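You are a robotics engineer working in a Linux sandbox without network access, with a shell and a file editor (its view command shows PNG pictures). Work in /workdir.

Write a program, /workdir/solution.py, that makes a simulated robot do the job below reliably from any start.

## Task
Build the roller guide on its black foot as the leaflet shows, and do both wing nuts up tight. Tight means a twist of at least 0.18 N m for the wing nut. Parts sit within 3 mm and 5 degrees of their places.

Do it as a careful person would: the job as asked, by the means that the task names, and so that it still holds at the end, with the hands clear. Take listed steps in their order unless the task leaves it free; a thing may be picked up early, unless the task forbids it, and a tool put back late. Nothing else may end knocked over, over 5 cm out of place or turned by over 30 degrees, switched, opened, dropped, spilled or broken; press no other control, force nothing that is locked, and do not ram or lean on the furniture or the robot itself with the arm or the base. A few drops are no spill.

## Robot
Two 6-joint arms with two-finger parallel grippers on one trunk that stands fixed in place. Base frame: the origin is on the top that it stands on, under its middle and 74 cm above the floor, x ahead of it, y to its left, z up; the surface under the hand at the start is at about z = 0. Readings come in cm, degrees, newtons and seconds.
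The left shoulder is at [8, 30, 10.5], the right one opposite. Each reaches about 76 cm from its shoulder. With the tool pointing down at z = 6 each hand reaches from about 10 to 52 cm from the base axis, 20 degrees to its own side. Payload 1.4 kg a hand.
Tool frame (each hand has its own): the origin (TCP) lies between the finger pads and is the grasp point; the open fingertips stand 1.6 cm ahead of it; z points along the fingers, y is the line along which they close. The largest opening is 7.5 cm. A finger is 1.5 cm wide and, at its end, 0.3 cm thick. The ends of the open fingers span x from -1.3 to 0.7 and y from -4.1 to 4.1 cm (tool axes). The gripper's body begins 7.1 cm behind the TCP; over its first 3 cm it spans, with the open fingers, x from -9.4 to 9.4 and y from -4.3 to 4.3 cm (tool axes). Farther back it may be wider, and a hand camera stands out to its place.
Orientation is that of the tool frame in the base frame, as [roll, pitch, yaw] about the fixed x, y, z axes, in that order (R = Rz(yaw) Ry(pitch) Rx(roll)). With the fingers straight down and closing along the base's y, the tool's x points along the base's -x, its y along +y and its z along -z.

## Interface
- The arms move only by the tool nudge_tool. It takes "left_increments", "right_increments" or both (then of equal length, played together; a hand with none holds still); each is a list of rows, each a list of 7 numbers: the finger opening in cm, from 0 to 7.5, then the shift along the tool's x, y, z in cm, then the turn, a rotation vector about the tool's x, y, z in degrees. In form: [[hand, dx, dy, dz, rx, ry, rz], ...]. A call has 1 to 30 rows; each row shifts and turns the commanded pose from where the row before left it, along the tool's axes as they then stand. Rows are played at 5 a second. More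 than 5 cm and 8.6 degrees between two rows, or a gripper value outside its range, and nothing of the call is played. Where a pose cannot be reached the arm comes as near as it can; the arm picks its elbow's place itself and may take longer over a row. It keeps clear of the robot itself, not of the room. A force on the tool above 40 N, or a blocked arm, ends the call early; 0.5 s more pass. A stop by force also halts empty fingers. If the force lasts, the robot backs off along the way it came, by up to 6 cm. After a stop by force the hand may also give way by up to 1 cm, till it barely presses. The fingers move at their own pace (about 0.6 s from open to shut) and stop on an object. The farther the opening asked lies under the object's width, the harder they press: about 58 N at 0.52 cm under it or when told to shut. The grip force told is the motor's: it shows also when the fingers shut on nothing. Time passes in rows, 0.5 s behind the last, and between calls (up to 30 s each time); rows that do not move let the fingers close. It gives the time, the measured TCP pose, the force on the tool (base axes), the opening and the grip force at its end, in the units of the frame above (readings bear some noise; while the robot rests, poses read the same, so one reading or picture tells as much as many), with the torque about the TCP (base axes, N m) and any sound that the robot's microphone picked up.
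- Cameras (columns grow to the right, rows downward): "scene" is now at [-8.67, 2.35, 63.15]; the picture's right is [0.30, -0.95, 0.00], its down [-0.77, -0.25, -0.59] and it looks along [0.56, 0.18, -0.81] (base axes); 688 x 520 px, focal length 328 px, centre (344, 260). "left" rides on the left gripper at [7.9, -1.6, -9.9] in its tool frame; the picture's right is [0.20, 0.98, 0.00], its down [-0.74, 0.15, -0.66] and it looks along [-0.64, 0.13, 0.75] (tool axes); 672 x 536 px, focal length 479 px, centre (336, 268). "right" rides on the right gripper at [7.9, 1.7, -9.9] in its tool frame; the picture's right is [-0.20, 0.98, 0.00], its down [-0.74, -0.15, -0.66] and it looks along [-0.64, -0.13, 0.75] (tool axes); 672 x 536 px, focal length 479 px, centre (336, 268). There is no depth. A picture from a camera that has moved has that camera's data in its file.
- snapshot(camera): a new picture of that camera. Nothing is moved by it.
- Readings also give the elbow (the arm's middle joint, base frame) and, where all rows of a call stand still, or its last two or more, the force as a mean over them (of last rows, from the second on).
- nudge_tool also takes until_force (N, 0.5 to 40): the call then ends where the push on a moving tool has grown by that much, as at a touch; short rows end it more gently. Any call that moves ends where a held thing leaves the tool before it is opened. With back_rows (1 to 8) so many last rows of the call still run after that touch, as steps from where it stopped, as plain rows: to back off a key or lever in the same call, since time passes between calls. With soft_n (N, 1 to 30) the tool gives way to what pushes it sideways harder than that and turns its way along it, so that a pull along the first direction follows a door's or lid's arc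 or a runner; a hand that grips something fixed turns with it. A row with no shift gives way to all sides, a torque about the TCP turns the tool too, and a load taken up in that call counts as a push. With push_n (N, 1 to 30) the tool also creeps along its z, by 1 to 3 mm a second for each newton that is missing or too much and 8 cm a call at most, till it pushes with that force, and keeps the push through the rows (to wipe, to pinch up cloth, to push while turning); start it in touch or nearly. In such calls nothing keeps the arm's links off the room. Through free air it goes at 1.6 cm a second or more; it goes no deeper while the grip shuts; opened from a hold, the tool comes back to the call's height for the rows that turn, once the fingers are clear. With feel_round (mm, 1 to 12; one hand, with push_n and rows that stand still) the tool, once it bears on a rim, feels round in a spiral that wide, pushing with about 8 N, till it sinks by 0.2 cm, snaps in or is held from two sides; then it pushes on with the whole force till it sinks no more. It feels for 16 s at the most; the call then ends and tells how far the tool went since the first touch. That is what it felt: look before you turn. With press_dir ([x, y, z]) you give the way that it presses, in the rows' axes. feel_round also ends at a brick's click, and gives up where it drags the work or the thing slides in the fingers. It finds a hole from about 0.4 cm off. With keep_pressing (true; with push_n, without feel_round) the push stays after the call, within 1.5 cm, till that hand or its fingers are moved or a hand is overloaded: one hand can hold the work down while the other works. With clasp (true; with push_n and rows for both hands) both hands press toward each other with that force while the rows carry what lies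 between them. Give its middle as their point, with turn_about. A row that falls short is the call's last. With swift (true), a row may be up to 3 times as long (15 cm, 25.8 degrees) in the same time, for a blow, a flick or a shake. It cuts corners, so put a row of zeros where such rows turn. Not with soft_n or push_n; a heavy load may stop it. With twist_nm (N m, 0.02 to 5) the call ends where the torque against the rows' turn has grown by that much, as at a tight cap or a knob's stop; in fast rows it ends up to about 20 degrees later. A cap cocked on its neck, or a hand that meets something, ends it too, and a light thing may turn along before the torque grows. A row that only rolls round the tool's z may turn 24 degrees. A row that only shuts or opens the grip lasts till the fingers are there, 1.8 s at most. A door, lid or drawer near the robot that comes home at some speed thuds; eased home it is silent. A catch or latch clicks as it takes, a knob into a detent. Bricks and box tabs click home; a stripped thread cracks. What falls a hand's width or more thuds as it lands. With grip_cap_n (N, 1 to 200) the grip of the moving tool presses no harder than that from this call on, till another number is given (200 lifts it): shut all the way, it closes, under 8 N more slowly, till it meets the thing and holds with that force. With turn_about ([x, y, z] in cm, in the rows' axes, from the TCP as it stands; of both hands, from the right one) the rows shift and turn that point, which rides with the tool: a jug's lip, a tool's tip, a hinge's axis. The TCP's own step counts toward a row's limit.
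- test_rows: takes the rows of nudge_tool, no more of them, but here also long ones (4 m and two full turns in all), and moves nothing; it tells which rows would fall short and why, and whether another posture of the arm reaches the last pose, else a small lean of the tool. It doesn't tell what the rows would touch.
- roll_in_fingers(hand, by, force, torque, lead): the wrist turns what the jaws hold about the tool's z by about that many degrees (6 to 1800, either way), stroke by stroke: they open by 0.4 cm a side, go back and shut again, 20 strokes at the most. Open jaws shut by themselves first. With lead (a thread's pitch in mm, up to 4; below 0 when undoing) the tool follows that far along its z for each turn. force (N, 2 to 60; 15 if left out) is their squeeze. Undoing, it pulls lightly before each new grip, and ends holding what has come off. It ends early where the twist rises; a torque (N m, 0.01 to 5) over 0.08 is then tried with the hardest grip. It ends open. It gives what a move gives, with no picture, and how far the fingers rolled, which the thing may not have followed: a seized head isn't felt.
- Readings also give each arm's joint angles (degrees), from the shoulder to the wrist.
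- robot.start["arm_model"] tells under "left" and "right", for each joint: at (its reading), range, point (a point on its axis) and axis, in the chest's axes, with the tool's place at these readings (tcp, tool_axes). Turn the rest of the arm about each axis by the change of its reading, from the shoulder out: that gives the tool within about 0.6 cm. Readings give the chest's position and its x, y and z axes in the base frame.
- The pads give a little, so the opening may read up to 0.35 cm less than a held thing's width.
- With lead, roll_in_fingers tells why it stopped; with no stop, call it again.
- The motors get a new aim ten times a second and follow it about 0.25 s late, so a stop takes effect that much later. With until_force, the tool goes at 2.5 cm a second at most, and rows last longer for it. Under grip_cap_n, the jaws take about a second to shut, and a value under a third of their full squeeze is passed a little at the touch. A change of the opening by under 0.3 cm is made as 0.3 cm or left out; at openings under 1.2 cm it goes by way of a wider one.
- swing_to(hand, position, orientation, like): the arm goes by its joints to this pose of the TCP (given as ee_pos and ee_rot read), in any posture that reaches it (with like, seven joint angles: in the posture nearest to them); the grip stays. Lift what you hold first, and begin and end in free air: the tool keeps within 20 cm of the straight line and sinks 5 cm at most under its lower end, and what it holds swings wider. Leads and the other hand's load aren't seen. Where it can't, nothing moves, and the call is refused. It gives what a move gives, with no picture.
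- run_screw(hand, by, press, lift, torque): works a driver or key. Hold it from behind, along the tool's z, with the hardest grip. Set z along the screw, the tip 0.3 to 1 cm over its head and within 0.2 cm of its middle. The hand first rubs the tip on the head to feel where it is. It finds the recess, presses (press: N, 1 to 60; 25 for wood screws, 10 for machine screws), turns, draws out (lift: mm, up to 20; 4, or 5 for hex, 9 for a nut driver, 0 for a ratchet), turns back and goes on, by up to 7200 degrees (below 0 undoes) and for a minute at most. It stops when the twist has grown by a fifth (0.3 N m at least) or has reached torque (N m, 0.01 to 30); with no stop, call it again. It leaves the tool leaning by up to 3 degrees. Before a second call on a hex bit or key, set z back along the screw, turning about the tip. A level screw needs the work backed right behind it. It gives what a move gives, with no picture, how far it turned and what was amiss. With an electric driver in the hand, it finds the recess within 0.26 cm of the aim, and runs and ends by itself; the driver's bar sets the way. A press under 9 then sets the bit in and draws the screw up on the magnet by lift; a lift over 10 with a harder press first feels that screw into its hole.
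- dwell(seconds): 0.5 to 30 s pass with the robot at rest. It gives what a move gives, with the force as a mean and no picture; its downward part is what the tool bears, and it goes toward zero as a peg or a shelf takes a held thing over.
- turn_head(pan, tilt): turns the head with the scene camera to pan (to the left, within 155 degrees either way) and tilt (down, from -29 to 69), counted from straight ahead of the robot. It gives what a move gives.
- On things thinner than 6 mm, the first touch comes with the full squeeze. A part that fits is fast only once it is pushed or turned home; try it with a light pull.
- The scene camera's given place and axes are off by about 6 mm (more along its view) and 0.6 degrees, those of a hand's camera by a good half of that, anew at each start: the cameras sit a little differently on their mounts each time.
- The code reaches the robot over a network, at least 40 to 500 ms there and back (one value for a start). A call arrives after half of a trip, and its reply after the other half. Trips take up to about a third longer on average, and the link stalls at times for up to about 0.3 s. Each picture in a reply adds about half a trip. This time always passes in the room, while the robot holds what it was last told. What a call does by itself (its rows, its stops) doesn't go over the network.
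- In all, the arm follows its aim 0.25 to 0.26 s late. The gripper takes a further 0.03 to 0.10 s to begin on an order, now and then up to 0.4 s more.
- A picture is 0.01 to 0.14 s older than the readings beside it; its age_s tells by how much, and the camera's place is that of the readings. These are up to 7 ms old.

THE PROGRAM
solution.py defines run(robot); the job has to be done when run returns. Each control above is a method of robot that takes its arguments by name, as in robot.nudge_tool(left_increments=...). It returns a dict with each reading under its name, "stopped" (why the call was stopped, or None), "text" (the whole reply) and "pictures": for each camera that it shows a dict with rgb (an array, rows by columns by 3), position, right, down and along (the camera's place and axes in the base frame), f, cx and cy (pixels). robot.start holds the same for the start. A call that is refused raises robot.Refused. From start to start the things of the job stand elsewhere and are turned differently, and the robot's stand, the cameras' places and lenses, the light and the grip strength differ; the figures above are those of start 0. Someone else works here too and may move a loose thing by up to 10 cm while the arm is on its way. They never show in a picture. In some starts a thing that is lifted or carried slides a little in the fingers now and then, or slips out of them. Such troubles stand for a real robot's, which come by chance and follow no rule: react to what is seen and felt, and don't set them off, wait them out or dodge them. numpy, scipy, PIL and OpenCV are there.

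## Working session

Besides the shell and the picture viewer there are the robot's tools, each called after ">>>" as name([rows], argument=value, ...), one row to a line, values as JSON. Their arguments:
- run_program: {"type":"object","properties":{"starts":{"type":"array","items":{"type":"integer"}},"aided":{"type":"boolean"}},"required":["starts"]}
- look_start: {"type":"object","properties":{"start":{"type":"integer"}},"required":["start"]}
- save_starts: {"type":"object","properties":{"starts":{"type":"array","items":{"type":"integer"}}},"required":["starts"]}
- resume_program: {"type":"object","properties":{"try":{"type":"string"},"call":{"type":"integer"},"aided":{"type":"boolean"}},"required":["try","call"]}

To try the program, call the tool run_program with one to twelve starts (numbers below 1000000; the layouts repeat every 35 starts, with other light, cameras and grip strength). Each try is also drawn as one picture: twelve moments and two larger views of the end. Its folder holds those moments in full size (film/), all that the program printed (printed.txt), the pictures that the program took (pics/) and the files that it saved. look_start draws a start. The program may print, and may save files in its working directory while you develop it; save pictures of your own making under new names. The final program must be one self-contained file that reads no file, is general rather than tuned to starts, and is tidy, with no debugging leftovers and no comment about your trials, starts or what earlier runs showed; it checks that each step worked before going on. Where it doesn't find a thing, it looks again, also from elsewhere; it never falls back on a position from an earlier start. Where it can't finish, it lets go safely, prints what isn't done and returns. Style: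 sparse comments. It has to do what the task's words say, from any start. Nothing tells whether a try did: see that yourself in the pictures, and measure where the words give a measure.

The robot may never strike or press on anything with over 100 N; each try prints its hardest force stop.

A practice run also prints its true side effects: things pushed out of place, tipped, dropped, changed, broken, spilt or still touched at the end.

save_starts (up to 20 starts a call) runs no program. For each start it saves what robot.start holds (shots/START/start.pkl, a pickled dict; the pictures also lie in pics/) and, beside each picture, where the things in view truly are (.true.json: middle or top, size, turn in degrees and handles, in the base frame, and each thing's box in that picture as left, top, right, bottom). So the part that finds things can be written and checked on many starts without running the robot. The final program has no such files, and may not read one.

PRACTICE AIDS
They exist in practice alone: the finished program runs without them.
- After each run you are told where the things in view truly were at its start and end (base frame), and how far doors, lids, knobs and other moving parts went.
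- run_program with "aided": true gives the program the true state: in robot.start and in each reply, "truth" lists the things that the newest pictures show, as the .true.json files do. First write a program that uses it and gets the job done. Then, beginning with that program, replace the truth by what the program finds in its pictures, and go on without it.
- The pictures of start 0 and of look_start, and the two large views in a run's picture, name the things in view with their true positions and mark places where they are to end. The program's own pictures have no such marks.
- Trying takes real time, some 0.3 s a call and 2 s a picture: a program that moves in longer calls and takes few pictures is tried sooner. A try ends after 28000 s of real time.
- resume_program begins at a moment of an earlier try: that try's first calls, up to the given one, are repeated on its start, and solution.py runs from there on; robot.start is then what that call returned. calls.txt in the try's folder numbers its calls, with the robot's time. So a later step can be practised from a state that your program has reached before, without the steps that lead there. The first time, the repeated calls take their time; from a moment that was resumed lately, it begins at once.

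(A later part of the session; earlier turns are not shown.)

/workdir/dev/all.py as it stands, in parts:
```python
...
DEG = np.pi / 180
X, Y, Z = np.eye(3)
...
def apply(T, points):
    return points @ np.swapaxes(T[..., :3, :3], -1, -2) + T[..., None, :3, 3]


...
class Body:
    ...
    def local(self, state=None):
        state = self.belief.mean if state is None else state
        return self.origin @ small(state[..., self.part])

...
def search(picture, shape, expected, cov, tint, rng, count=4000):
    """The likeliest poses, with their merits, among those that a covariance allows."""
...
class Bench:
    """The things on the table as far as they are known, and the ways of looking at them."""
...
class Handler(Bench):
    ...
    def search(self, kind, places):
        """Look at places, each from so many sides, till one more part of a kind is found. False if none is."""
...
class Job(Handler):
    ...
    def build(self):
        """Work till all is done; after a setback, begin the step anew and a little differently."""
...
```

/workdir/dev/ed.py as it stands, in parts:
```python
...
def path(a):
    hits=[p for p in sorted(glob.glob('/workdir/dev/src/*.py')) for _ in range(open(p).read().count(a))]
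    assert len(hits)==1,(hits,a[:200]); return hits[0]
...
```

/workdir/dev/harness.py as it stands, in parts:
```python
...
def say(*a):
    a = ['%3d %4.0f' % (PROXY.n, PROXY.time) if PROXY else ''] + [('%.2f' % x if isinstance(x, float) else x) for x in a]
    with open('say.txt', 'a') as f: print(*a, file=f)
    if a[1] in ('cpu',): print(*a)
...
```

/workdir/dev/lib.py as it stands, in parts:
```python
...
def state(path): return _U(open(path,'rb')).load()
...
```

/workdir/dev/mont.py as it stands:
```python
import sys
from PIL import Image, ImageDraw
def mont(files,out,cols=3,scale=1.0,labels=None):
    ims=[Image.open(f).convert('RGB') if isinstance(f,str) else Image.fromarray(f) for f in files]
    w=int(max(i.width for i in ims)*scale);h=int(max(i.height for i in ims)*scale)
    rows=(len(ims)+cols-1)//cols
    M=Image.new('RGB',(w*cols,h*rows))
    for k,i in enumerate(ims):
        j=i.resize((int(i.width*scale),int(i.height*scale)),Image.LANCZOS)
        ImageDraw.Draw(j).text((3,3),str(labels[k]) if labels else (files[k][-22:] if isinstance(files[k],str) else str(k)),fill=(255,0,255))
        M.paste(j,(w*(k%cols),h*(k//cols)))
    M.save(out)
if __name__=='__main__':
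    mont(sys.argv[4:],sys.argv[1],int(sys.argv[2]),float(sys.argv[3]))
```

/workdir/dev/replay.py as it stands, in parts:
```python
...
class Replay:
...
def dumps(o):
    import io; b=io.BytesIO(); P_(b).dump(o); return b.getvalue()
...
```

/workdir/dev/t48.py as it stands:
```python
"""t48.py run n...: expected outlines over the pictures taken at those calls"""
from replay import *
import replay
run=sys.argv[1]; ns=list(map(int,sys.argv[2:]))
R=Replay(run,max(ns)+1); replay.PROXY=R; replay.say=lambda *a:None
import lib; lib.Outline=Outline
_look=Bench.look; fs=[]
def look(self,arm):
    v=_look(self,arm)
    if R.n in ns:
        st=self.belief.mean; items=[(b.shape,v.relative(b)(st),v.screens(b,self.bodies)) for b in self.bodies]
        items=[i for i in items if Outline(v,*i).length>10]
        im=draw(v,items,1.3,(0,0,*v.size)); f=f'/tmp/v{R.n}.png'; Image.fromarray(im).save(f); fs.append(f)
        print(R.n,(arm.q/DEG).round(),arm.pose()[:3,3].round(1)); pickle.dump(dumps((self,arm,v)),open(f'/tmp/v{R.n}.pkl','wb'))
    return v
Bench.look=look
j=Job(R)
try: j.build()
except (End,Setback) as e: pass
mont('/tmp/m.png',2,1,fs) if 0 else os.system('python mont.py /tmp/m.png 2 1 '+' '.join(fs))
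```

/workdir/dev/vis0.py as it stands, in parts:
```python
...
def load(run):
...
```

View /tmp/m.png

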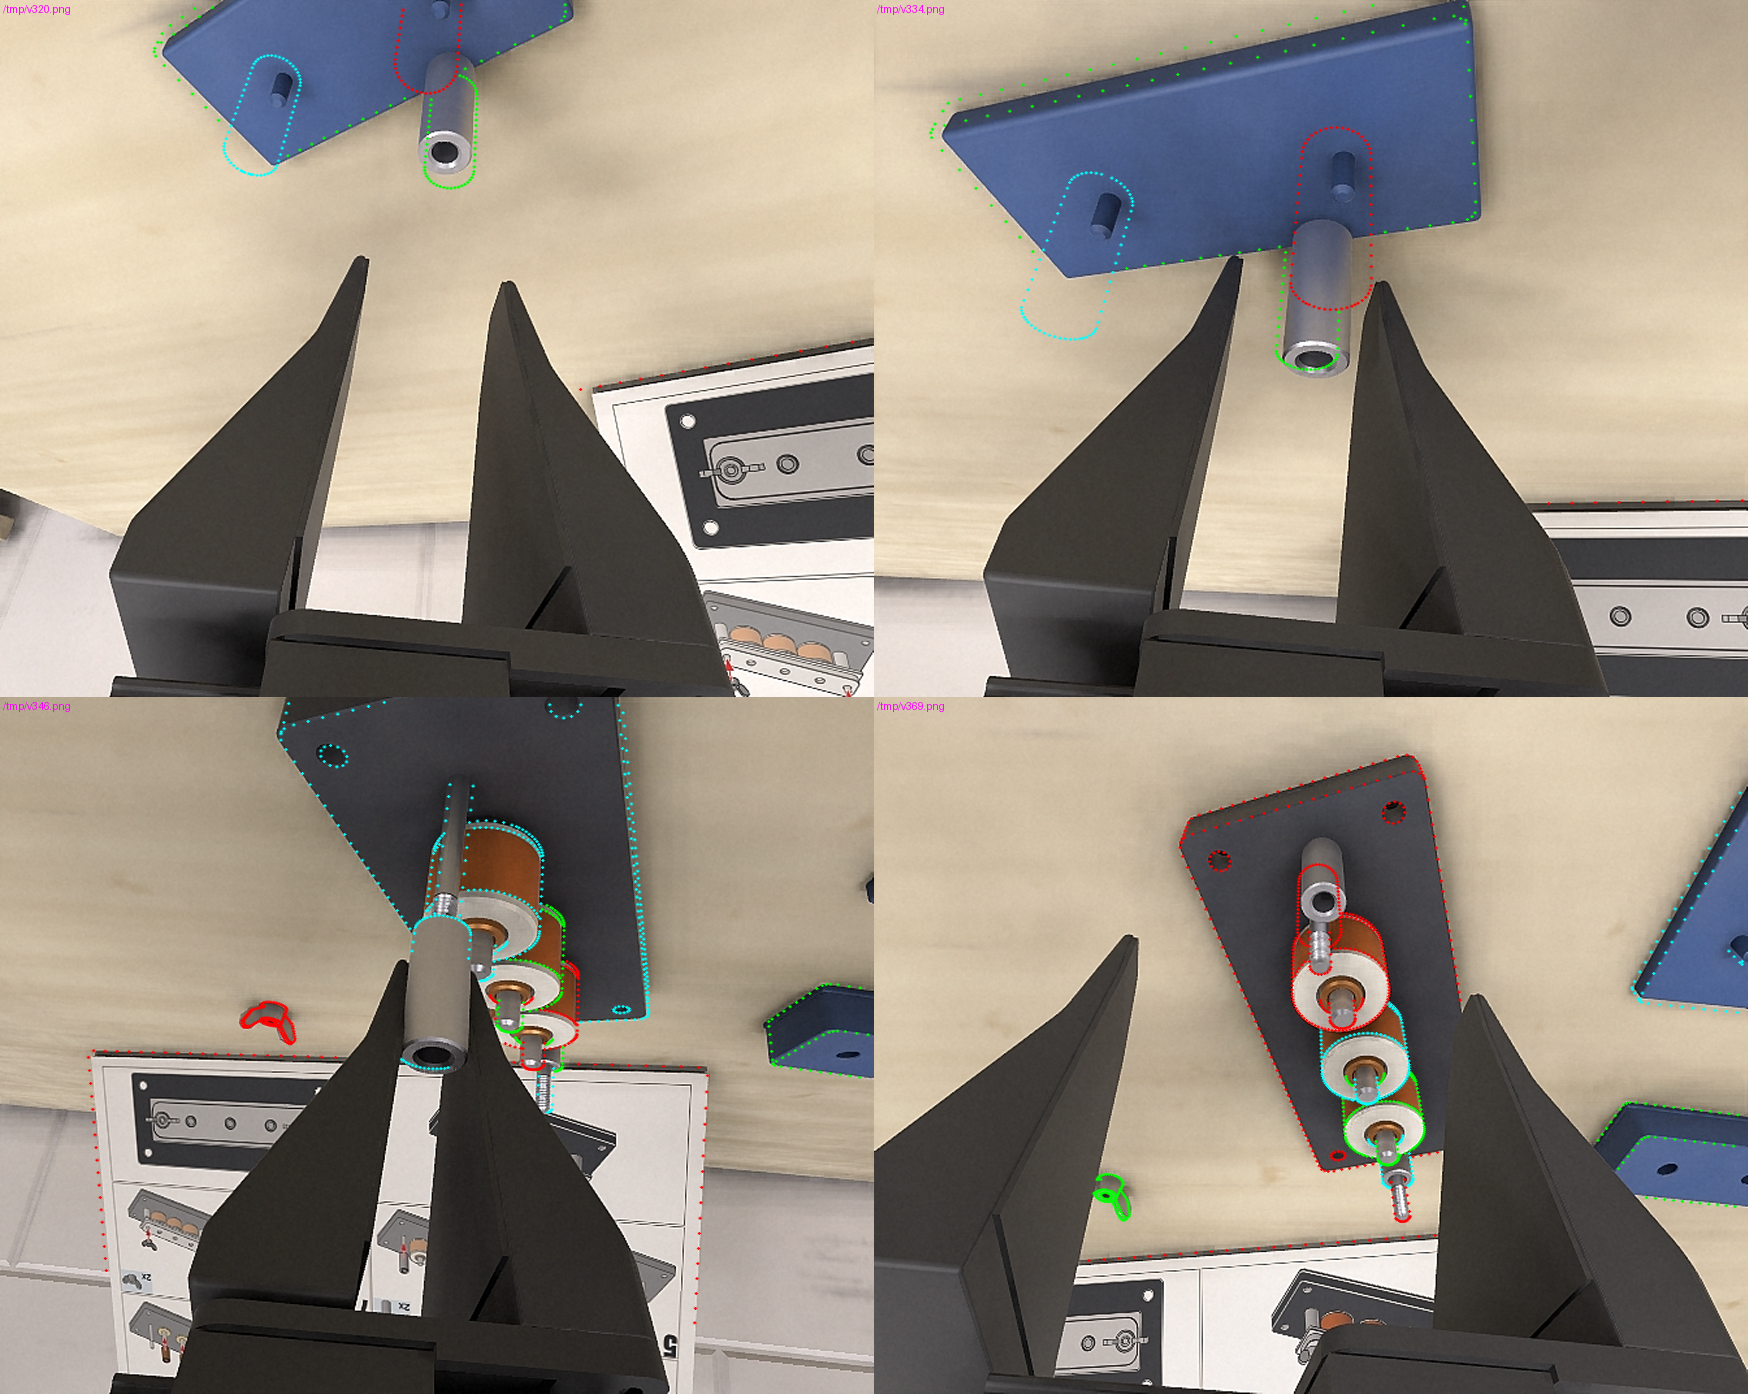

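```bash
cd /workdir; cat > dev/stats.py <<'EOF'
import sys,glob,re,collections,numpy as np
C=collections.defaultdict(list)
for f in sorted(glob.glob('runs/%s_*/say.txt'%sys.argv[1])):
    L=open(f).read().split('\n'); s=f.split('start')[1].split('/')[0]
    for i,l in enumerate(L):
        m=re.search(r'see (\w+) ([\d.]+)/(\d+)',l)
        if not m: continue
        nx=L[i+1]
        tag='confirm' if ' TRUE ' in nx and 'nut' not in nx else 'hand' if 'in hand' in nx else 'grasp' if 'at grasp' in nx else 'hover' if 'replan' in nx else None
        if tag: C[tag,m[1]].append((float(m[2]),s,l.split()[0],m[3]))
for k in sorted(C):
    v=sorted(C[k]); print(k,len(v),'med %.2f'%v[len(v)//2][0],' '.join('%.2f(%s:%s/%s)'%x for x in v[:6]))
EOF
python dev/stats.py 026; python - <<'EOF'
import json,glob
seen={}
for f in glob.glob('/workdir/runs/026_*/log.pkl'):
    import pickle
    for d in pickle.load(open(f,'rb')):
        for t in d.get('truth') or []:
            seen.setdefault(t['name'],t.get('size'))
print(seen)
EOF
```

```text
('confirm', 'axle') 36 med 0.86 0.62(10:91/193) 0.67(30:72/161) 0.69(21:127/192) 0.70(10:115/210) 0.70(21:99/174) 0.74(4:94/152)
('confirm', 'bush') 35 med 0.93 0.79(21:204/138) 0.81(12:225/157) 0.84(21:326/121) 0.85(10:232/167) 0.86(4:177/144) 0.89(30:208/149)
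('confirm', 'rail') 20 med 0.83 0.71(33:500/1126) 0.78(21:643/1335) 0.80(17:737/1377) 0.80(21:653/1641) 0.80(4:446/1549) 0.81(10:381/1101)
('confirm', 'roller') 33 med 0.94 0.80(4:229/487) 0.86(3:230/492) 0.87(10:267/368) 0.87(21:352/504) 0.87(33:345/506) 0.88(21:533/333)
('confirm', 'spacer') 23 med 0.94 0.38(15:367/207) 0.52(15:369/120) 0.79(3:349/114) 0.89(10:313/131) 0.91(32:434/138) 0.92(10:339/178)
('confirm', 'washer') 36 med 0.89 0.81(15:106/169) 0.82(32:220/172) 0.83(14:114/169) 0.83(32:241/125) 0.84(17:113/176) 0.84(33:157/160)
('grasp', 'axle') 52 med 0.91 0.80(32:89/275) 0.85(15:30/213) 0.86(17:31/217) 0.86(32:93/261) 0.87(0:79/259) 0.87(10:97/225)
('grasp', 'bush') 45 med 0.90 0.49(33:226/183) 0.50(33:230/204) 0.55(33:222/207) 0.77(21:232/114) 0.82(3:198/253) 0.82(4:152/163)
('grasp', 'nut') 34 med 0.63 0.54(4:467/428) 0.55(4:452/401) 0.56(30:555/420) 0.57(33:518/424) 0.58(21:841/424) 0.58(32:611/404)
('grasp', 'rail') 27 med 0.79 0.72(21:647/1841) 0.74(14:418/1805) 0.74(4:431/1927) 0.75(10:360/1615) 0.75(4:427/1922) 0.76(21:627/1907)
('grasp', 'roller') 47 med 0.91 0.81(21:330/666) 0.82(10:236/626) 0.86(14:228/681) 0.86(14:232/688) 0.86(32:323/619) 0.87(32:353/636)
('grasp', 'spacer') 32 med 0.86 0.71(15:326/140) 0.74(15:334/154) 0.78(15:330/142) 0.79(10:323/289) 0.79(15:302/263) 0.79(3:286/296)
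('grasp', 'washer') 42 med 0.84 0.69(33:163/228) 0.73(0:106/246) 0.73(0:108/241) 0.75(14:100/256) 0.77(0:167/219) 0.77(4:98/253)
('hand', 'axle') 36 med 0.94 0.78(15:33/163) 0.81(15:53/171) 0.83(17:57/171) 0.86(3:36/139) 0.88(32:70/251) 0.89(3:55/149)
('hand', 'bush') 35 med 0.97 0.56(33:233/141) 0.84(21:235/112) 0.90(12:264/124) 0.92(17:204/126) 0.93(4:155/147) 0.94(32:271/128)
('hand', 'nut') 30 med 0.69 0.59(21:844/376) 0.59(4:614/348) 0.64(4:455/393) 0.65(32:472/350) 0.66(14:446/395) 0.67(10:539/367)
('hand', 'rail') 12 med 0.84 0.74(33:427/1249) 0.78(21:630/1435) 0.82(14:421/1725) 0.82(15:376/1479) 0.82(4:434/1690) 0.84(17:366/1492)
('hand', 'roller') 33 med 0.92 0.74(10:257/559) 0.78(10:239/545) 0.81(0:260/572) 0.81(4:219/546) 0.82(32:326/517) 0.85(15:235/546)
('hand', 'spacer') 22 med 0.95 0.69(15:337/135) 0.72(10:297/140) 0.87(10:326/138) 0.87(3:289/134) 0.89(17:305/150) 0.89(30:283/143)
('hand', 'washer') 36 med 0.95 0.72(0:138/159) 0.74(33:166/167) 0.84(10:122/180) 0.85(10:143/187) 0.87(30:140/183) 0.89(12:193/185)
('hover', 'axle') 37 med 0.88 0.71(15:28/147) 0.72(10:60/155) 0.72(21:55/149) 0.73(3:50/134) 0.75(12:57/158) 0.77(30:53/133)
('hover', 'bush') 46 med 0.92 0.60(33:218/227) 0.74(32:291/233) 0.79(12:247/124) 0.79(4:150/134) 0.83(12:282/129) 0.84(15:184/210)
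('hover', 'nut') 36 med 0.74 0.67(21:822/390) 0.68(0:516/365) 0.69(17:741/286) 0.70(30:392/365) 0.71(21:658/365) 0.71(3:375/114)
('hover', 'rail') 12 med 0.83 0.76(30:333/1176) 0.79(10:358/1095) 0.79(14:406/1157) 0.81(33:420/993) 0.82(21:625/1380) 0.83(3:351/1327)
('hover', 'roller') 33 med 0.91 0.81(32:321/477) 0.81(32:349/512) 0.82(10:252/479) 0.83(0:255/477) 0.84(10:234/483) 0.85(3:214/499)
('hover', 'spacer') 24 med 0.87 0.77(15:322/143) 0.79(15:320/148) 0.81(10:315/235) 0.81(3:322/229) 0.81(32:417/177) 0.81(33:402/184)
('hover', 'washer') 40 med 0.90 0.62(32:185/196) 0.67(32:222/201) 0.71(0:163/204) 0.73(0:131/204) 0.78(0:127/207) 0.79(0:129/200)
{'guide foot': [18.0, 8.0, 6.7], 'steel axle': [0.8, 0.8, 5.4], 'thrust washer': [2.4, 2.4, 0.3], 'bronze bush': [1.4, 1.4, 2.8], 'guide roller': [3.2, 3.2, 2.6], 'top rail': [14.8, 3.8, 1.2], 'spacer': [1.3, 1.3, 3.2], 'wing nut': [3.2, 1.4, 1.7], 'bush board': [15.0, 12.0, 2.0], 'axle stand': [14.0, 4.4, 2.2], 'roller guide leaflet': [42.0, 19.3, 26.5], 'spacer board': [10.0, 4.4, 1.8], 'collet chuck': [4.6, 4.3, 12.5], 'chuck stand': [21.6, 14.0, 7.8]}
```

```bash
cd /workdir; for s in 0 21 32 12 4 33 15 10 17 3 14 30; do echo -n "$s: "; awk '/ plan /{if(k!="")printf "%s%s ",substr(k,1,2),n; k=$4; n=0} / sunk /{n++} END{print substr(k,1,2) n}' runs/026_start$s/say.txt; done; awk '$1>=395 && $1<=530' runs/026_start21/say.txt | grep -vE "aim|see (foot|axle)" | cut -c1-130 | head -90
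```

```text
0: ax1 ax1 ax1 wa1 wa2 wa1 bu1 bu1 bu1 ro1 ro1 ro1 sp1 sp1 ra1 nu1 nu0 nu1
21: ax2 ax5 ax2 wa1 wa1 wa1 bu1 bu2 bu10 ro2 ro4 ro12 sp1 sp5 ra1 nu1 nu0 nu1
32: ax1 ax1 ax6 wa1 wa0 wa2 wa1 bu1 bu1 bu1 ro2 ro2 ro1 sp1 sp1 ra1 nu0 nu1 nu1
12: ax1 ax2 ax5 wa1 wa1 wa1 bu1 bu0 bu1 bu0 bu0
4: ax2 ax1 ax1 wa1 wa1 wa1 bu2 bu1 bu1 ro1 ro1 ro10 sp1 sp1 ra1 nu0 nu1 nu0 nu1
33: ax1 ax1 ax1 wa1 wa1 wa1 bu1 bu1 bu1 bu3 ro1 ro1 ro1 sp2 sp1 ra5 nu0 nu1 nu1
15: ax1 ax1 ax1 wa1 wa4 wa1 bu1 bu1 bu1 ro1 ro1 ro1 sp1 sp3 ra1 nu1 nu1
10: ax2 ax2 ax1 wa1 wa1 wa1 bu1 bu1 bu1 ro1 ro1 ro1 sp1 sp1 ra1 nu1 nu1
17: ax1 ax1 ax1 wa1 wa1 wa1 bu1 bu1 bu1 ro1 ro0 ro1 ro1 sp1 sp1 ra1 nu1 nu0 nu0 nu0 nu0 nu0 nu0
3: ax1 ax1 ax1 wa1 wa1 wa1 bu2 bu1 bu1 ro1 ro1 ro1 sp1 sp2 ra1 nu1 nu1
14: ax2 ax1 ax1 wa1 wa1 wa1 bu2 bu1 bu1 ro1 ro1 ro3 sp3 sp1 ra1 nu1 nu0 nu1
30: ax2 ax1 ax2 wa1 wa1 wa1 bu1 bu1 bu1 ro1 ro1 ro1 sp1 sp1 ra0 ra3 nu0 nu1 nu0 nu1
395  759    see roller 0.89/510/1.7 [-0.4  0.1  0.3 -0.3 -0.4 -0. ] 
395  759 TRUE roller [0.  0.  3.2] tilt 0 yaw 117.0 foot [18.9, 22.6] 92.00
395  759 plan roller [ 29.187 -24.247   1.298] right cost 2.7 tilt 40 goal [19.095 26.049  3.422]
414  799    see tray 0.49/585/1.9 [-0.2  0.4 -0.  -0.   0.  -0.1] 
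414  799    see spacer 0.15/180/3.8 [0. 0. 0. 0. 0. 0.] 
414  799    see spacer 0.14/187/0.8 [0. 0. 0. 0. 0. 0.] 
414  799    see roller 0.92/444/5.8 [-0.1  1.5  0.2 -0.   0.   0. ] 
414  799 replan right cost 0.9 tilt 35 goal [19.137 26.03   3.423]
416  802    see roller 0.90/686/2.1 [-0.1  0.1  0.   0.  -0.  -0. ] 
416  802 at grasp [ 5.025 -1.87   0.409]
418  805    see roller 0.89/705/1.4 [-0.3  0.   0.   0.  -0.  -0. ] 
418  805 at grasp [-0.049 -0.98  -0.333]
419  806 shut 3.07 [0.26 0.7  1.84]
421  808    see roller 0.94/575/1.2 [ 0.9  0.  -0.6  0.2 -0.1  0. ] 
421  808 in hand [-0.025  0.039 -0.02   0.181 -0.453  0.003]
423  815    see roller 0.90/575/0.6 [ 0.  0. -0.  0.  0.  0.] 
423  815    miss [ 0.6  3.8 78.6 -0.3 -0. ]
425  818    see roller 0.89/583/0.5 [ 0.   0.  -0.   0.   0.   0.1] 
425  818    miss [-0.5  0.7 68.3 -2.1  0.8]
429  827 sunk [0. 0.] [ 0.1 -1.  47.5 -0.7 -0. ] [-0.17 -1.24  2.  ]
431  829    see roller 0.92/583/0.4 [ 0.  0.  0. -0. -0.  0.] 
431  829    miss [-0.7  1.9 72.  -0.  -0. ]
433  832    see roller 0.91/583/0.2 [ 0.  0.  0. -0. -0.  0.] 
433  832    miss [-0.4  2.4 63.1 -1.4  0.5]
438  843 sunk [-0.17  0.  ] [-1.4 -0.1 47.4  0.   0.2] [-0.5  -2.56  1.7 ]
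440  845    see roller 0.93/583/0.2 [ 0.  0.  0. -0. -0.  0.] 
440  845    miss [-0.4  2.1 72.7  0.2  0. ]
442  848    see roller 0.92/583/0.5 [-0.  0.  0. -0. -0.  0.] 
442  848    miss [ 0.1 -0.5 71.  -2.3  1. ]
445  856 sunk [0.17 0.  ] [ 1.3 -0.8 47.5 -0.9 -0.2] [-0.9  -2.61  1.9 ]
447  858    see roller 0.92/583/0.2 [ 0.  0. -0. -0.  0.  0.] 
447  858    miss [-1.3  1.2 72.4 -0.1  0. ]
449  860    see roller 0.91/583/0.1 [ 0. -0. -0.  0. -0.  0.] 
449  860    miss [ 0.4 -0.3 66.5 -1.9  0.8]
454  871 sunk [-0.34  0.  ] [-3.1 -1.4 47.  -0.1  0. ] [-1.17 -2.23  2.01]
456  874    see roller 0.91/583/0.1 [ 0.  0. -0. -0. -0.  0.] 
456  874    miss [-0.9  1.6 72.3 -0.1 -0. ]
458  876    see roller 0.91/583/0.1 [ 0.  0. -0. -0.  0.  0.] 
458  876    miss [ 0.   0.2 67.6 -1.9  0.9]
467  896 sunk [-0.051  0.153] [ 0.   1.  47.4 -0.3 -0.9] [-0.03 -0.66  2.5 ]
469  898    see roller 0.93/583/0.2 [ 0.  0. -0. -0.  0.  0.] 
469  898    miss [-0.7  1.4 73.1  0.   0.1]
471  900    see roller 0.94/583/0.1 [ 0. -0.  0. -0. -0.  0.] 
471  900    miss [ 0.4  0.5 71.9 -2.5  0.8]
477  914 sunk [-0.051 -0.153] [-1.1 -1.4 46.  -0.6  0.3] [-1.93 -5.89  0.24]
479  916    see roller 0.93/583/0.1 [ 0.  0. -0. -0.  0.  0.] 
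479  916    miss [-1.   1.4 71.3 -0.1  0.1]
481  919    see roller 0.90/583/0.2 [ 0. -0. -0.  0.  0.  0.] 
481  919    miss [-0.3  0.1 68.4 -2.1  0.9]
484  927 sunk [0.34 0.  ] [ 3.7 -1.  47.  -1.4 -0. ] [-1.49 -4.92  1.35]
486  929    see roller 0.91/583/0.1 [ 0.  0. -0. -0.  0.  0.] 
486  929    miss [-2.2  0.8 70.4  0.1  0.2]
488  931    see roller 0.93/583/0.1 [-0.  0.  0. -0. -0.  0.] 
488  931    miss [-0.4 -0.8 63.6 -1.7  0.7]
494  944 sunk [-0.  0.] [-0.1 -1.1 46.7 -1.  -0.3] [-1.21 -3.97  1.51]
496  947    see roller 0.92/583/0.1 [ 0.  0. -0. -0.  0.  0.] 
496  947    miss [-1.9  0.7 72.6  0.2  0.2]
498  949    see roller 0.94/583/0.1 [ 0. -0. -0. -0. -0.  0.] 
498  949    miss [ 0.7  1.5 67.5 -2.   1. ]
503  961 sunk [-0.255  0.136] [-2.4  1.1 47.   0.   0.2] [-1.51 -4.52  0.92]
505  963    see roller 0.93/574/0.1 [ 0. -0. -0. -0.  0.  0.] 
505  963    miss [-0.6  2.3 72.1  0.1  0.1]
507  965    see roller 0.92/583/0.1 [ 0. -0. -0. -0.  0.  0.] 
507  965    miss [-1.4 -0.5 62.9 -1.3  0.9]
507  965 SETBACK the roller did not go on
510  970    see roller 0.92/583/0.1 [-0.  0.  0.  0. -0.  0.] 
510  970    miss [-1.5  0.2 69.4  0.8 -0.1]
512  973    see roller 0.93/583/0.1 [ 0. -0.  0. -0. -0.  0.] 
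512  973    miss [ 0.1  1.3 67.2 -1.9  0.8]
515  980 sunk [0. 0.] [ 1.  -0.7 45.9 -0.4  0.3] [-1.95 -6.25 -0.18]
517  983    see roller 0.92/583/0.1 [-0.  0.  0. -0. -0.  0.] 
517  983    miss [-0.8  1.5 72.1  0.2  0.1]
519  985    see roller 0.94/583/0.1 [ 0. -0. -0.  0. -0.  0.] 
519  985    miss [-0.3 -1.3 64.9 -1.7  0.6]
523  994 sunk [0.17 0.  ] [ 1.6 -0.6 46.8 -0.7 -0.4] [-1.13 -3.39  1.67]
525  997    see roller 0.92/583/0.1 [ 0.  0. -0.  0.  0.  0.] 
525  997    miss [-1.8  0.6 72.7  0.1 -0. ]
527  999    see roller 0.91/583/0.1 [ 0. -0. -0.  0. -0.  0.] 
527  999    miss [ 0.4 -0.3 66.5 -1.9  0.6]
528 1003 sunk [-0.17  0.  ] [-1.  -0.7 40.2  0.5 -0.2] [-1.99 -6.36 -1.06]
530 1005    see roller 0.92/200/0.1 [-0.  0. -0. -0.  0.  0.] 
530 1005    miss [-1.3  0.  25.5  0.5 -0. ]
```

```bash
cd /workdir/dev; export OMP_NUM_THREADS=1; cat > t53.py <<'EOF'
"""true state at each 'sunk': t53.py run from to"""
import sys,pickle,numpy as np
np.set_printoptions(precision=2,suppress=True,linewidth=200)
run=sys.argv[1]; a,b=map(int,sys.argv[2:4]); L=pickle.load(open(run+'/log.pkl','rb'))
for l in open(run+'/say.txt'):
    n=int(l.split()[0])
    if a<=n<=b and ' sunk ' in l:
        print(l.strip())
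        T=L[n].get('truth') or []
        if n==int(sys.argv[4]) if len(sys.argv)>4 else 0: print(T)
        f=[t for t in T if t['name']=='guide foot']
        if not f: continue
        f=f[0]; c,s=np.cos(np.radians(f['yaw'])),np.sin(np.radians(f['yaw']))
        for t in T:
            d=np.array(t['centre'])-(*f['centre'][:2],0); p=np.array([c*d[0]+s*d[1],-s*d[0]+c*d[1],d[2]])
            if np.hypot(*p[:2])<9 and t is not f and (p[2]>3.25 or 'axle' in t['name']): print('      ',t['name'],p,t['tilt'],end=' ')
        print()
EOF
python t53.py /workdir/runs/026_start21 425 530; python t53.py /workdir/runs/026_start4 255 345
```

```text
429  827 sunk [0. 0.] [ 0.1 -1.  47.5 -0.7 -0. ] [-0.17 -1.24  2.  ]
       steel axle [-3.6   0.03  3.1 ] 0        bronze bush [-3.6   0.03  3.3 ] 0        guide roller [3.61 0.17 6.  ] 0        steel axle [ 0.  -0.   3.1] 1        bronze bush [ 3.7  -0.03  3.3 ] 178        steel axle [ 3.6  -0.03  3.1 ] 1        bronze bush [ 0.  -0.   3.3] 0 
438  843 sunk [-0.17  0.  ] [-1.4 -0.1 47.4  0.   0.2] [-0.5  -2.56  1.7 ]
       steel axle [-3.6   0.03  3.1 ] 0        bronze bush [-3.6   0.03  3.3 ] 0        guide roller [3.51 0.18 6.  ] 0        steel axle [ 0.  -0.   3.1] 1        bronze bush [ 3.7  -0.03  3.3 ] 178        steel axle [ 3.6  -0.03  3.1 ] 1        bronze bush [ 0.  -0.   3.3] 0 
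445  856 sunk [0.17 0.  ] [ 1.3 -0.8 47.5 -0.9 -0.2] [-0.9  -2.61  1.9 ]
       steel axle [-3.6   0.03  3.1 ] 0        bronze bush [-3.6   0.03  3.3 ] 0        guide roller [3.71 0.17 6.  ] 1        steel axle [ 0.  -0.   3.1] 1        bronze bush [ 3.6  -0.03  3.3 ] 179        steel axle [ 3.6  -0.03  3.1 ] 0        bronze bush [ 0.  -0.   3.3] 0 
454  871 sunk [-0.34  0.  ] [-3.1 -1.4 47.  -0.1  0. ] [-1.17 -2.23  2.01]
       steel axle [-3.6   0.03  3.1 ] 0        bronze bush [-3.6   0.03  3.3 ] 0        guide roller [3.31 0.18 6.  ] 0        steel axle [ 0.  -0.   3.1] 1        bronze bush [ 3.6  -0.03  3.3 ] 178        steel axle [ 3.6  -0.03  3.1 ] 1        bronze bush [ 0.  -0.   3.3] 0 
467  896 sunk [-0.051  0.153] [ 0.   1.  47.4 -0.3 -0.9] [-0.03 -0.66  2.5 ]
       steel axle [-3.6   0.03  3.1 ] 0        bronze bush [-3.6   0.03  3.3 ] 0        guide roller [3.62 0.37 6.  ] 1        steel axle [ 0.  -0.   3.1] 0        bronze bush [3.6  0.07 3.3 ] 179        steel axle [3.6  0.07 3.1 ] 1        bronze bush [ 0.  -0.   3.3] 0 
477  914 sunk [-0.051 -0.153] [-1.1 -1.4 46.  -0.6  0.3] [-1.93 -5.89  0.24]
       steel axle [-3.6   0.03  3.1 ] 0        bronze bush [-3.6   0.03  3.3 ] 0        guide roller [3.51 0.18 5.9 ] 0        steel axle [ 0.  -0.   3.1] 0        bronze bush [3.6  0.07 3.3 ] 180        steel axle [ 3.6  -0.03  3.1 ] 1        bronze bush [ 0.  -0.   3.3] 0 
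484  927 sunk [0.34 0.  ] [ 3.7 -1.  47.  -1.4 -0. ] [-1.49 -4.92  1.35]
       steel axle [-3.6   0.03  3.1 ] 0        bronze bush [-3.6   0.03  3.3 ] 0        guide roller [4.01 0.16 6.  ] 1        steel axle [ 0.  -0.   3.1] 0        bronze bush [3.6  0.07 3.3 ] 180        steel axle [3.6  0.07 3.1 ] 1        bronze bush [ 0.  -0.   3.3] 0 
494  944 sunk [-0.  0.] [-0.1 -1.1 46.7 -1.  -0.3] [-1.21 -3.97  1.51]
       steel axle [-3.6   0.03  3.1 ] 0        bronze bush [-3.6   0.03  3.3 ] 0        guide roller [3.61 0.17 6.  ] 1        steel axle [ 0.  -0.   3.1] 0        bronze bush [ 3.7  -0.03  3.3 ] 177        steel axle [ 3.6  -0.03  3.1 ] 2        bronze bush [ 0.  -0.   3.3] 0 
503  961 sunk [-0.255  0.136] [-2.4  1.1 47.   0.   0.2] [-1.51 -4.52  0.92]
       steel axle [-3.6   0.03  3.1 ] 0        bronze bush [-3.6   0.03  3.3 ] 0        guide roller [3.41 0.28 6.  ] 1        steel axle [ 0.  -0.   3.1] 0        bronze bush [3.6  0.07 3.3 ] 179        steel axle [3.6  0.07 3.1 ] 1        bronze bush [ 0.  -0.   3.3] 0 
515  980 sunk [0. 0.] [ 1.  -0.7 45.9 -0.4  0.3] [-1.95 -6.25 -0.18]
       steel axle [-3.6   0.03  3.1 ] 0        bronze bush [-3.6   0.03  3.3 ] 0        guide roller [3.61 0.17 5.9 ] 0        steel axle [ 0.  -0.   3.1] 0        bronze bush [3.6  0.07 3.3 ] 179        steel axle [3.6  0.07 3.1 ] 1        bronze bush [ 0.  -0.   3.3] 0 
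523  994 sunk [0.17 0.  ] [ 1.6 -0.6 46.8 -0.7 -0.4] [-1.13 -3.39  1.67]
       steel axle [-3.6   0.03  3.1 ] 0        bronze bush [-3.6   0.03  3.3 ] 0        guide roller [3.71 0.17 6.  ] 0        steel axle [ 0.  -0.   3.1] 0        bronze bush [ 3.6  -0.03  3.3 ] 178        steel axle [ 3.6  -0.03  3.1 ] 1        bronze bush [ 0.  -0.   3.3] 0 
528 1003 sunk [-0.17  0.  ] [-1.  -0.7 40.2  0.5 -0.2] [-1.99 -6.36 -1.06]
       steel axle [-3.6   0.03  3.1 ] 0        bronze bush [-3.6   0.03  3.3 ] 0        guide roller [3.5  0.08 5.3 ] 1        steel axle [ 0.  -0.   3.1] 0        bronze bush [3.5  0.08 3.3 ] 179        steel axle [ 3.5  -0.02  3.1 ] 1        bronze bush [ 0.  -0.   3.3] 0 
283  474 sunk [0. 0.] [ 0.1 -0.3 47.2  0.2  1.1] [-1.47 -5.82  1.08]
       steel axle [-3.54  0.05  3.1 ] 1        bronze bush [-0.   0.   3.3] 0        steel axle [-0.   0.   3.1] 0        bronze bush [-3.54  0.05  3.3 ] 0        guide roller [ 3.95 -0.02  6.  ] 1        steel axle [ 3.63 -0.07  3.1 ] 1        bronze bush [ 3.63 -0.07  3.3 ] 1 
290  486 sunk [0.17 0.  ] [-1.6 -0.3 45.7  0.3  0.6] [-0.09 -0.6   2.06]
       steel axle [-3.54  0.05  3.1 ] 1        bronze bush [-0.   0.   3.3] 0        steel axle [-0.   0.   3.1] 0        bronze bush [-3.54  0.05  3.3 ] 0        guide roller [3.75 0.01 5.8 ] 1        steel axle [3.65 0.03 3.1 ] 1        bronze bush [3.65 0.03 3.3 ] 0 
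300  504 sunk [-0.34  0.  ] [ 1.8  0.6 47.6 -0.3  0.7] [-1.42 -6.39  0.23]
       steel axle [-3.54  0.05  3.1 ] 1        bronze bush [-0.   0.   3.3] 0        steel axle [-0.   0.   3.1] 0        bronze bush [-3.54  0.05  3.3 ] 0        guide roller [4.06 0.07 6.  ] 1        steel axle [3.65 0.03 3.1 ] 1        bronze bush [3.65 0.03 3.3 ] 0 
308  518 sunk [-0.051  0.153] [-0.6 -0.4 47.4  0.1  1. ] [-1.23 -5.42  1.43]
       steel axle [-3.54  0.05  3.1 ] 1        bronze bush [-0.   0.   3.3] 0        steel axle [-0.   0.   3.1] 0        bronze bush [-3.54  0.05  3.3 ] 0        guide roller [ 3.85 -0.    6.  ] 1        steel axle [3.65 0.03 3.1 ] 1        bronze bush [ 3.63 -0.07  3.3 ] 2 
321  535 sunk [-0.  0.] [-0.9  0.2 46.3  0.2  0.4] [0.24 0.01 1.83]
       steel axle [-3.54  0.05  3.1 ] 1        bronze bush [-0.   0.   3.3] 0        steel axle [-0.   0.   3.1] 0        bronze bush [-3.54  0.05  3.3 ] 0        guide roller [3.75 0.01 5.9 ] 1        steel axle [3.65 0.03 3.1 ] 1        bronze bush [3.65 0.03 3.3 ] 0 
332  552 sunk [-0.255 -0.136] [ 0.6  2.1 47.5 -0.1  0.4] [-0.41 -1.95  2.17]
       steel axle [-3.54  0.05  3.1 ] 1        bronze bush [-0.   0.   3.3] 0        steel axle [-0.   0.   3.1] 0        bronze bush [-3.54  0.05  3.3 ] 0        guide roller [3.98 0.18 6.  ] 0        steel axle [3.65 0.03 3.1 ] 1        bronze bush [3.65 0.03 3.3 ] 0 
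343  571 sunk [0. 0.] [-1.2 -0.6 47.  -0.5  0.8] [-1.02 -4.99  0.91]
       steel axle [-3.54  0.05  3.1 ] 1        bronze bush [-0.   0.   3.3] 0        steel axle [-0.   0.   3.1] 0        bronze bush [-3.54  0.05  3.3 ] 0        guide roller [ 3.83 -0.1   6.  ] 1        steel axle [3.65 0.03 3.1 ] 0        bronze bush [3.65 0.03 3.3 ] 0 
```

```bash
cd /workdir/dev; export OMP_NUM_THREADS=1; awk '$1>=421 && $1<=445' ../runs/026_start21/say.txt | cut -c1-130 | grep -v roller; cat > t54.py <<'EOF'
from lib import *
for f in sys.argv[1:]:
    j=state(f); print(f)
    for b in j.built: 
        if b.kind=='axle':
            P=b.local(); print('  ',b.kind,P[:3,3],P[:2,2]/DEG,'at 4.1:',apply(P,4.1*Z[None])[0], np.sqrt(np.diag(j.belief.cov[b.part,b.part]))*[10,10,10,57,57,57])
EOF
ls ../runs/026_start21/state* ../runs/026_start4/state* | tr '\n' ' '; python t54.py ../runs/026_start21/state{395,533}.pkl ../runs/026_start4/state{26,35}?.pkl; export SRC=/workdir/dev/src_v6;  python t48.py /workdir/runs/026_start21 425 433
```

```text
421  808 in hand [-0.025  0.039 -0.02   0.181 -0.453  0.003]
423  815    see foot 0.94/503/3.2 [-0.2  0.  -0.   0.  -0.   0.1] 
423  815    see axle 0.95/97/0.9 [-0.  -0.   0.   0.8 -0.5  0. ] 
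423  815    miss [ 0.6  3.8 78.6 -0.3 -0. ]
425  818    see foot 0.95/514/3.9 [ 0.1  0.4 -0.   0.  -0.   0.1] 
425  818    see axle 0.92/86/1.3 [-0.  -0.   0.  -0.1  0.  -0. ] 
425  818    miss [-0.5  0.7 68.3 -2.1  0.8]
425  818    aim [0.657 2.307]
426  820    aim [-0.399  2.171]
427  822    aim [0.227 1.62 ]
428  824    aim [-0.415  0.617]
429  827 sunk [0. 0.] [ 0.1 -1.  47.5 -0.7 -0. ] [-0.17 -1.24  2.  ]
431  829    see foot 0.95/514/1.9 [-0.1 -0.1 -0.   0.  -0.   0. ] 
431  829    see axle 0.91/96/0.5 [-0.  -0.   0.   0.   0.1  0. ] 
431  829    miss [-0.7  1.9 72.  -0.  -0. ]
433  832    see foot 0.97/510/1.7 [ 0.2  0.2 -0.   0.  -0.  -0. ] 
433  832    see axle 0.88/48/0.2 [-0.  0.  0. -0. -0. -0.] 
433  832    miss [-0.4  2.4 63.1 -1.4  0.5]
433  832    aim [2.478 0.207]
434  834    aim [-1.462 -0.33 ]
435  836    aim [0.071 2.714]
436  838    aim [0.563 0.68 ]
437  840    aim [0.338 0.512]
438  843 sunk [-0.17  0.  ] [-1.4 -0.1 47.4  0.   0.2] [-0.5  -2.56  1.7 ]
440  845    see foot 0.94/496/3.4 [-0.2 -0.3  0.   0.  -0.  -0.1] 
440  845    see axle 0.87/96/1.4 [0.  0.  0.  0.1 0.  0. ] 
440  845    miss [-0.4  2.1 72.7  0.2  0. ]
442  848    see foot 0.96/507/4.2 [ 0.1  0.5 -0.   0.   0.   0.1] 
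442  848    see axle 0.92/99/0.8 [-0. -0.  0. -0. -0. -0.] 
442  848    miss [ 0.1 -0.5 71.  -2.3  1. ]
442  848    aim [-0.611  3.476]
443  850    aim [-1.149  0.119]
444  852    aim [-0.358  0.159]
445  856 sunk [0.17 0.  ] [ 1.3 -0.8 47.5 -0.9 -0.2] [-0.9  -2.61  1.9 ]
../runs/026_start21/state053.pkl ../runs/026_start21/state099.pkl ../runs/026_start21/state1005.pkl ../runs/026_start21/state127.pkl ../runs/026_start21/state145.pkl ../runs/026_start21/state164.pkl ../runs/026_start21/state182.pkl ../runs/026_start21/state204.pkl ../runs/026_start21/state228.pkl ../runs/026_start21/state326.pkl ../runs/026_start21/state352.pkl ../runs/026_start21/state395.pkl ../runs/026_start21/state533.pkl ../runs/026_start21/state553.pkl ../runs/026_start21/state620.pkl ../runs/026_start21/state643.pkl ../runs/026_start21/state678.pkl ../runs/026_start21/state820.pkl ../runs/026_start21/state834.pkl ../runs/026_start21/state855.pkl ../runs/026_start21/state981.pkl ../runs/026_start21/state993.pkl ../runs/026_start4/state051.pkl ../runs/026_start4/state076.pkl ../runs/026_start4/state094.pkl ../runs/026_start4/state112.pkl ../runs/026_start4/state130.pkl ../runs/026_start4/state148.pkl ../runs/026_start4/state177.pkl ../runs/026_start4/state195.pkl ../runs/026_start4/state212.pkl ../runs/026_start4/state229.pkl ../runs/026_start4/state246.pkl ../runs/026_start4/state382.pkl ../runs/026_start4/state404.pkl ../runs/026_start4/state421.pkl ../runs/026_start4/state446.pkl ../runs/026_start4/state460.pkl ../runs/026_start4/state479.pkl ../runs/026_start4/state605.pkl ../runs/026_start4/state619.pkl ../runs/026_start4/state639.pkl ../runs/026_start4/state763.pkl ../runs/026_start4/state775.pkl ../runs/026_start4/state787.pkl ../runs/026_start21/state395.pkl
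   axle [-3.603  0.027  0.38 ] [-0.292 -0.325] at 4.1: [-3.624  0.004  4.48 ] [0.244 0.212 0.262 0.699 0.725 0.009]
   axle [-0.017 -0.007  0.402] [0.047 0.005] at 4.1: [-0.014 -0.007  4.502] [0.211 0.193 0.234 0.282 0.422 0.004]
   axle [3.616 0.004 0.388] [0.637 0.573] at 4.1: [3.662 0.045 4.488] [0.241 0.179 0.258 0.823 0.881 0.012]
../runs/026_start21/state533.pkl
   axle [-3.603  0.027  0.38 ] [-0.299 -0.32 ] at 4.1: [-3.625  0.004  4.48 ] [0.244 0.212 0.262 0.699 0.725 0.009]
   axle [-0.017 -0.007  0.402] [0.052 0.007] at 4.1: [-0.014 -0.007  4.502] [0.211 0.193 0.234 0.282 0.422 0.004]
   axle [3.617 0.007 0.38 ] [0.332 0.524] at 4.1: [3.64  0.044 4.48 ] [0.25  0.204 0.143 0.319 0.397 0.004]
425 [ 74.  47.  37.  63. -12. -13.] [19.  25.3  9. ]
433 [ 74.  48.  36.  63. -12. -13.] [18.9 25.4  8.4]Traceback (most recent call last):
  File "/workdir/dev/t54.py", line 3, in <module>
    j=state(f); print(f)
  File "/workdir/dev/lib.py", line 43, in state
    def state(path): return _U(open(path,'rb')).load()
                               ~~~~^^^^^^^^^^^
FileNotFoundError: [Errno 2] No such file or directory: '../runs/026_start4/state26?.pkl'
```

View /tmp/m.png

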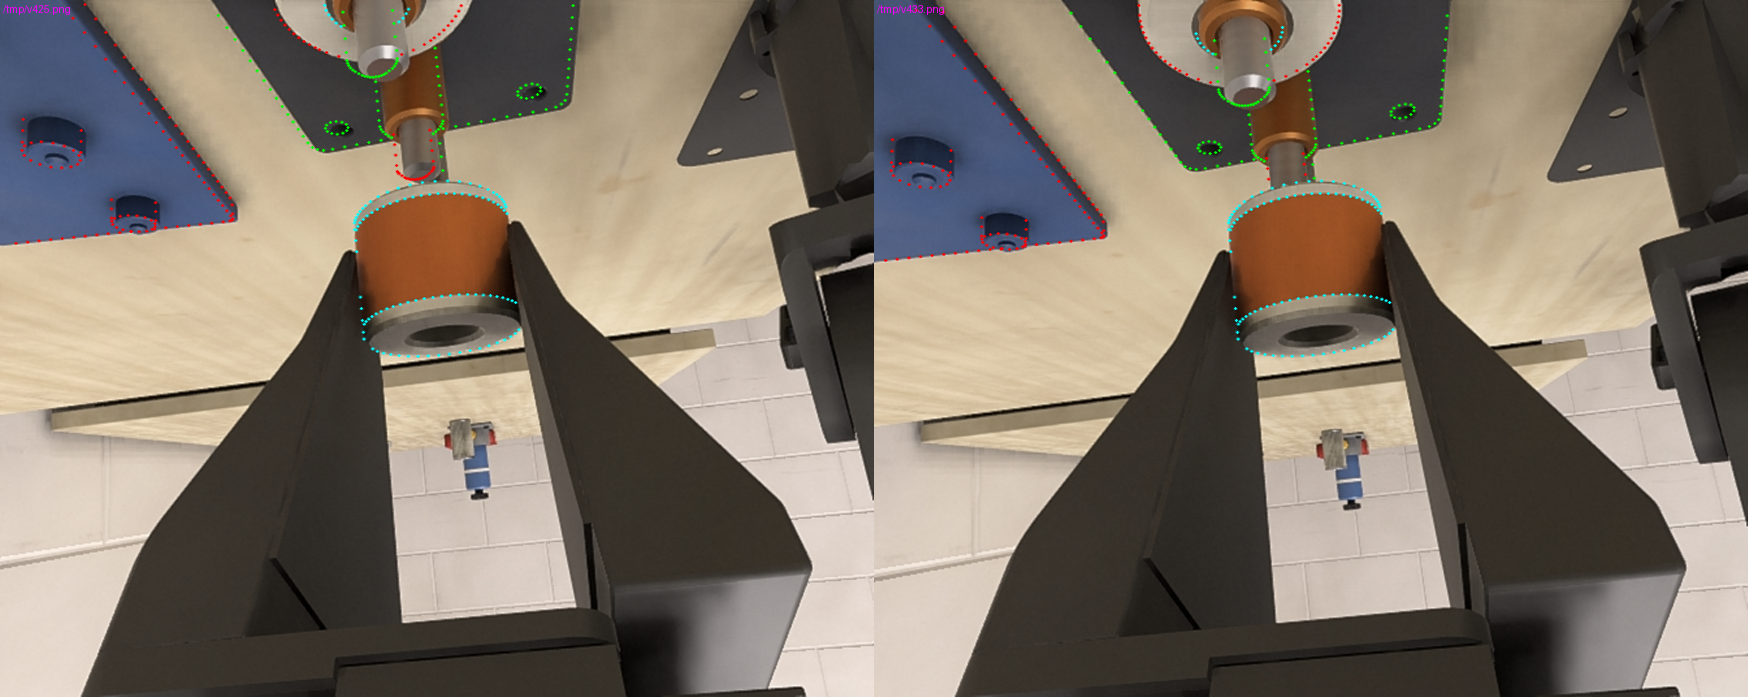

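```bash
cd /workdir/dev; export OMP_NUM_THREADS=1; cat > t55.py <<'EOF'
"""replay a run; at each insertion check keep (job, view, seat) and the truth -> /tmp/ins/RUN.pkl"""
from replay import *
import replay,lib,zlib
run=sys.argv[1]; R=Replay(run); replay.PROXY=R
out=[]; cur={}
_look=Bench.look
def look(self,arm):
    v=_look(self,arm)
    if arm.load and cur.get('seat'): cur['pre']=(R.n,zlib.compress(dumps((self,arm)),1))
    return v
Bench.look=look
_ins=Job.insert
def ins(self,arm,seat):
    cur['seat']=seat; cur['k']=0; cur['job']=self,arm; cur['pics']=[]
    try: return _ins(self,arm,seat)
    finally: cur.clear()
Job.insert=ins
def say(*a):
    if a[0]=='   miss' and cur: cur['pics'].append(cur['pre'])
    if a[0]=='sunk':
        j,arm=cur['job']
        out.append(dict(n=R.n,k=cur['k'],seat=tuple(cur['seat']),pics=cur['pics'][-2:],q=arm.q.copy(),truth=R.L[R.n].get('truth'),job=zlib.compress(dumps((j,arm)),1),hand=arm.name)); cur['k']+=1
replay.say=say
j=Job(R)
try: j.build()
except (End,Setback,R.Refused) as e: pass
os.makedirs('/tmp/ins',exist_ok=True); pickle.dump(out,open('/tmp/ins/%s.pkl'%os.path.basename(run),'wb')); print(run,len(out),R.n,len(R.L))
EOF
export SRC=/workdir/dev/src_v6; ls -d /workdir/runs/026_* | xargs -P2 -n1 python t55.py 2>&1 | tail -30; du -sh /tmp/ins
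```

```text
Still running in the background as job /tmp/bash_jobs.1000/e816512b344d (pid 8533).
```

```bash
J=/tmp/bash_jobs.1000/e816512b344d; cat $J/rc $J/stdout $J/stderr 2>/dev/null | tail -20; ls -la /tmp/ins; ps aux | grep t55 | head
```

```text
0
/workdir/runs/026_start0 18 691 694
/workdir/runs/026_start10 19 723 726
/workdir/runs/026_start14 23 751 754
/workdir/runs/026_start15 22 699 702
/workdir/runs/026_start17 16 741 744
/workdir/runs/026_start12 13 298 300
/workdir/runs/026_start3 19 681 684
/workdir/runs/026_start30 21 734 737
/workdir/runs/026_start21 52 1005 1008
/workdir/runs/026_start33 25 818 821
/workdir/runs/026_start32 25 768 771
/workdir/runs/026_start4 28 787 790
157M	/tmp/ins
total 160600
drwxr-xr-x 2 agent agent     4096 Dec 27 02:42 .
drwxrwxrwt 5 root  root      4096 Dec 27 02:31 ..
-rw-r--r-- 1 agent agent  8196650 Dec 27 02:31 026_start0.pkl
-rw-r--r-- 1 agent agent 10059598 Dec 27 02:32 026_start10.pkl
-rw-r--r-- 1 agent agent  3722775 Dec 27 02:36 026_start12.pkl
-rw-r--r-- 1 agent agent 16192441 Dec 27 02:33 026_start14.pkl
-rw-r--r-- 1 agent agent 11079009 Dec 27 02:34 026_start15.pkl
-rw-r--r-- 1 agent agent  8781035 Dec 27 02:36 026_start17.pkl
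-rw-r--r-- 1 agent agent 35760854 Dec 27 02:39 026_start21.pkl
-rw-r--r-- 1 agent agent 12015862 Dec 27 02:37 026_start3.pkl
-rw-r--r-- 1 agent agent 12020811 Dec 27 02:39 026_start30.pkl
-rw-r--r-- 1 agent agent 11076082 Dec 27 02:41 026_start32.pkl
-rw-r--r-- 1 agent agent 13541819 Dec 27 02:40 026_start33.pkl
-rw-r--r-- 1 agent agent 21977313 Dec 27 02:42 026_start4.pkl
agent     8590  0.0  0.0   4320  2644 ?        S    02:45   0:00 grep t55
```

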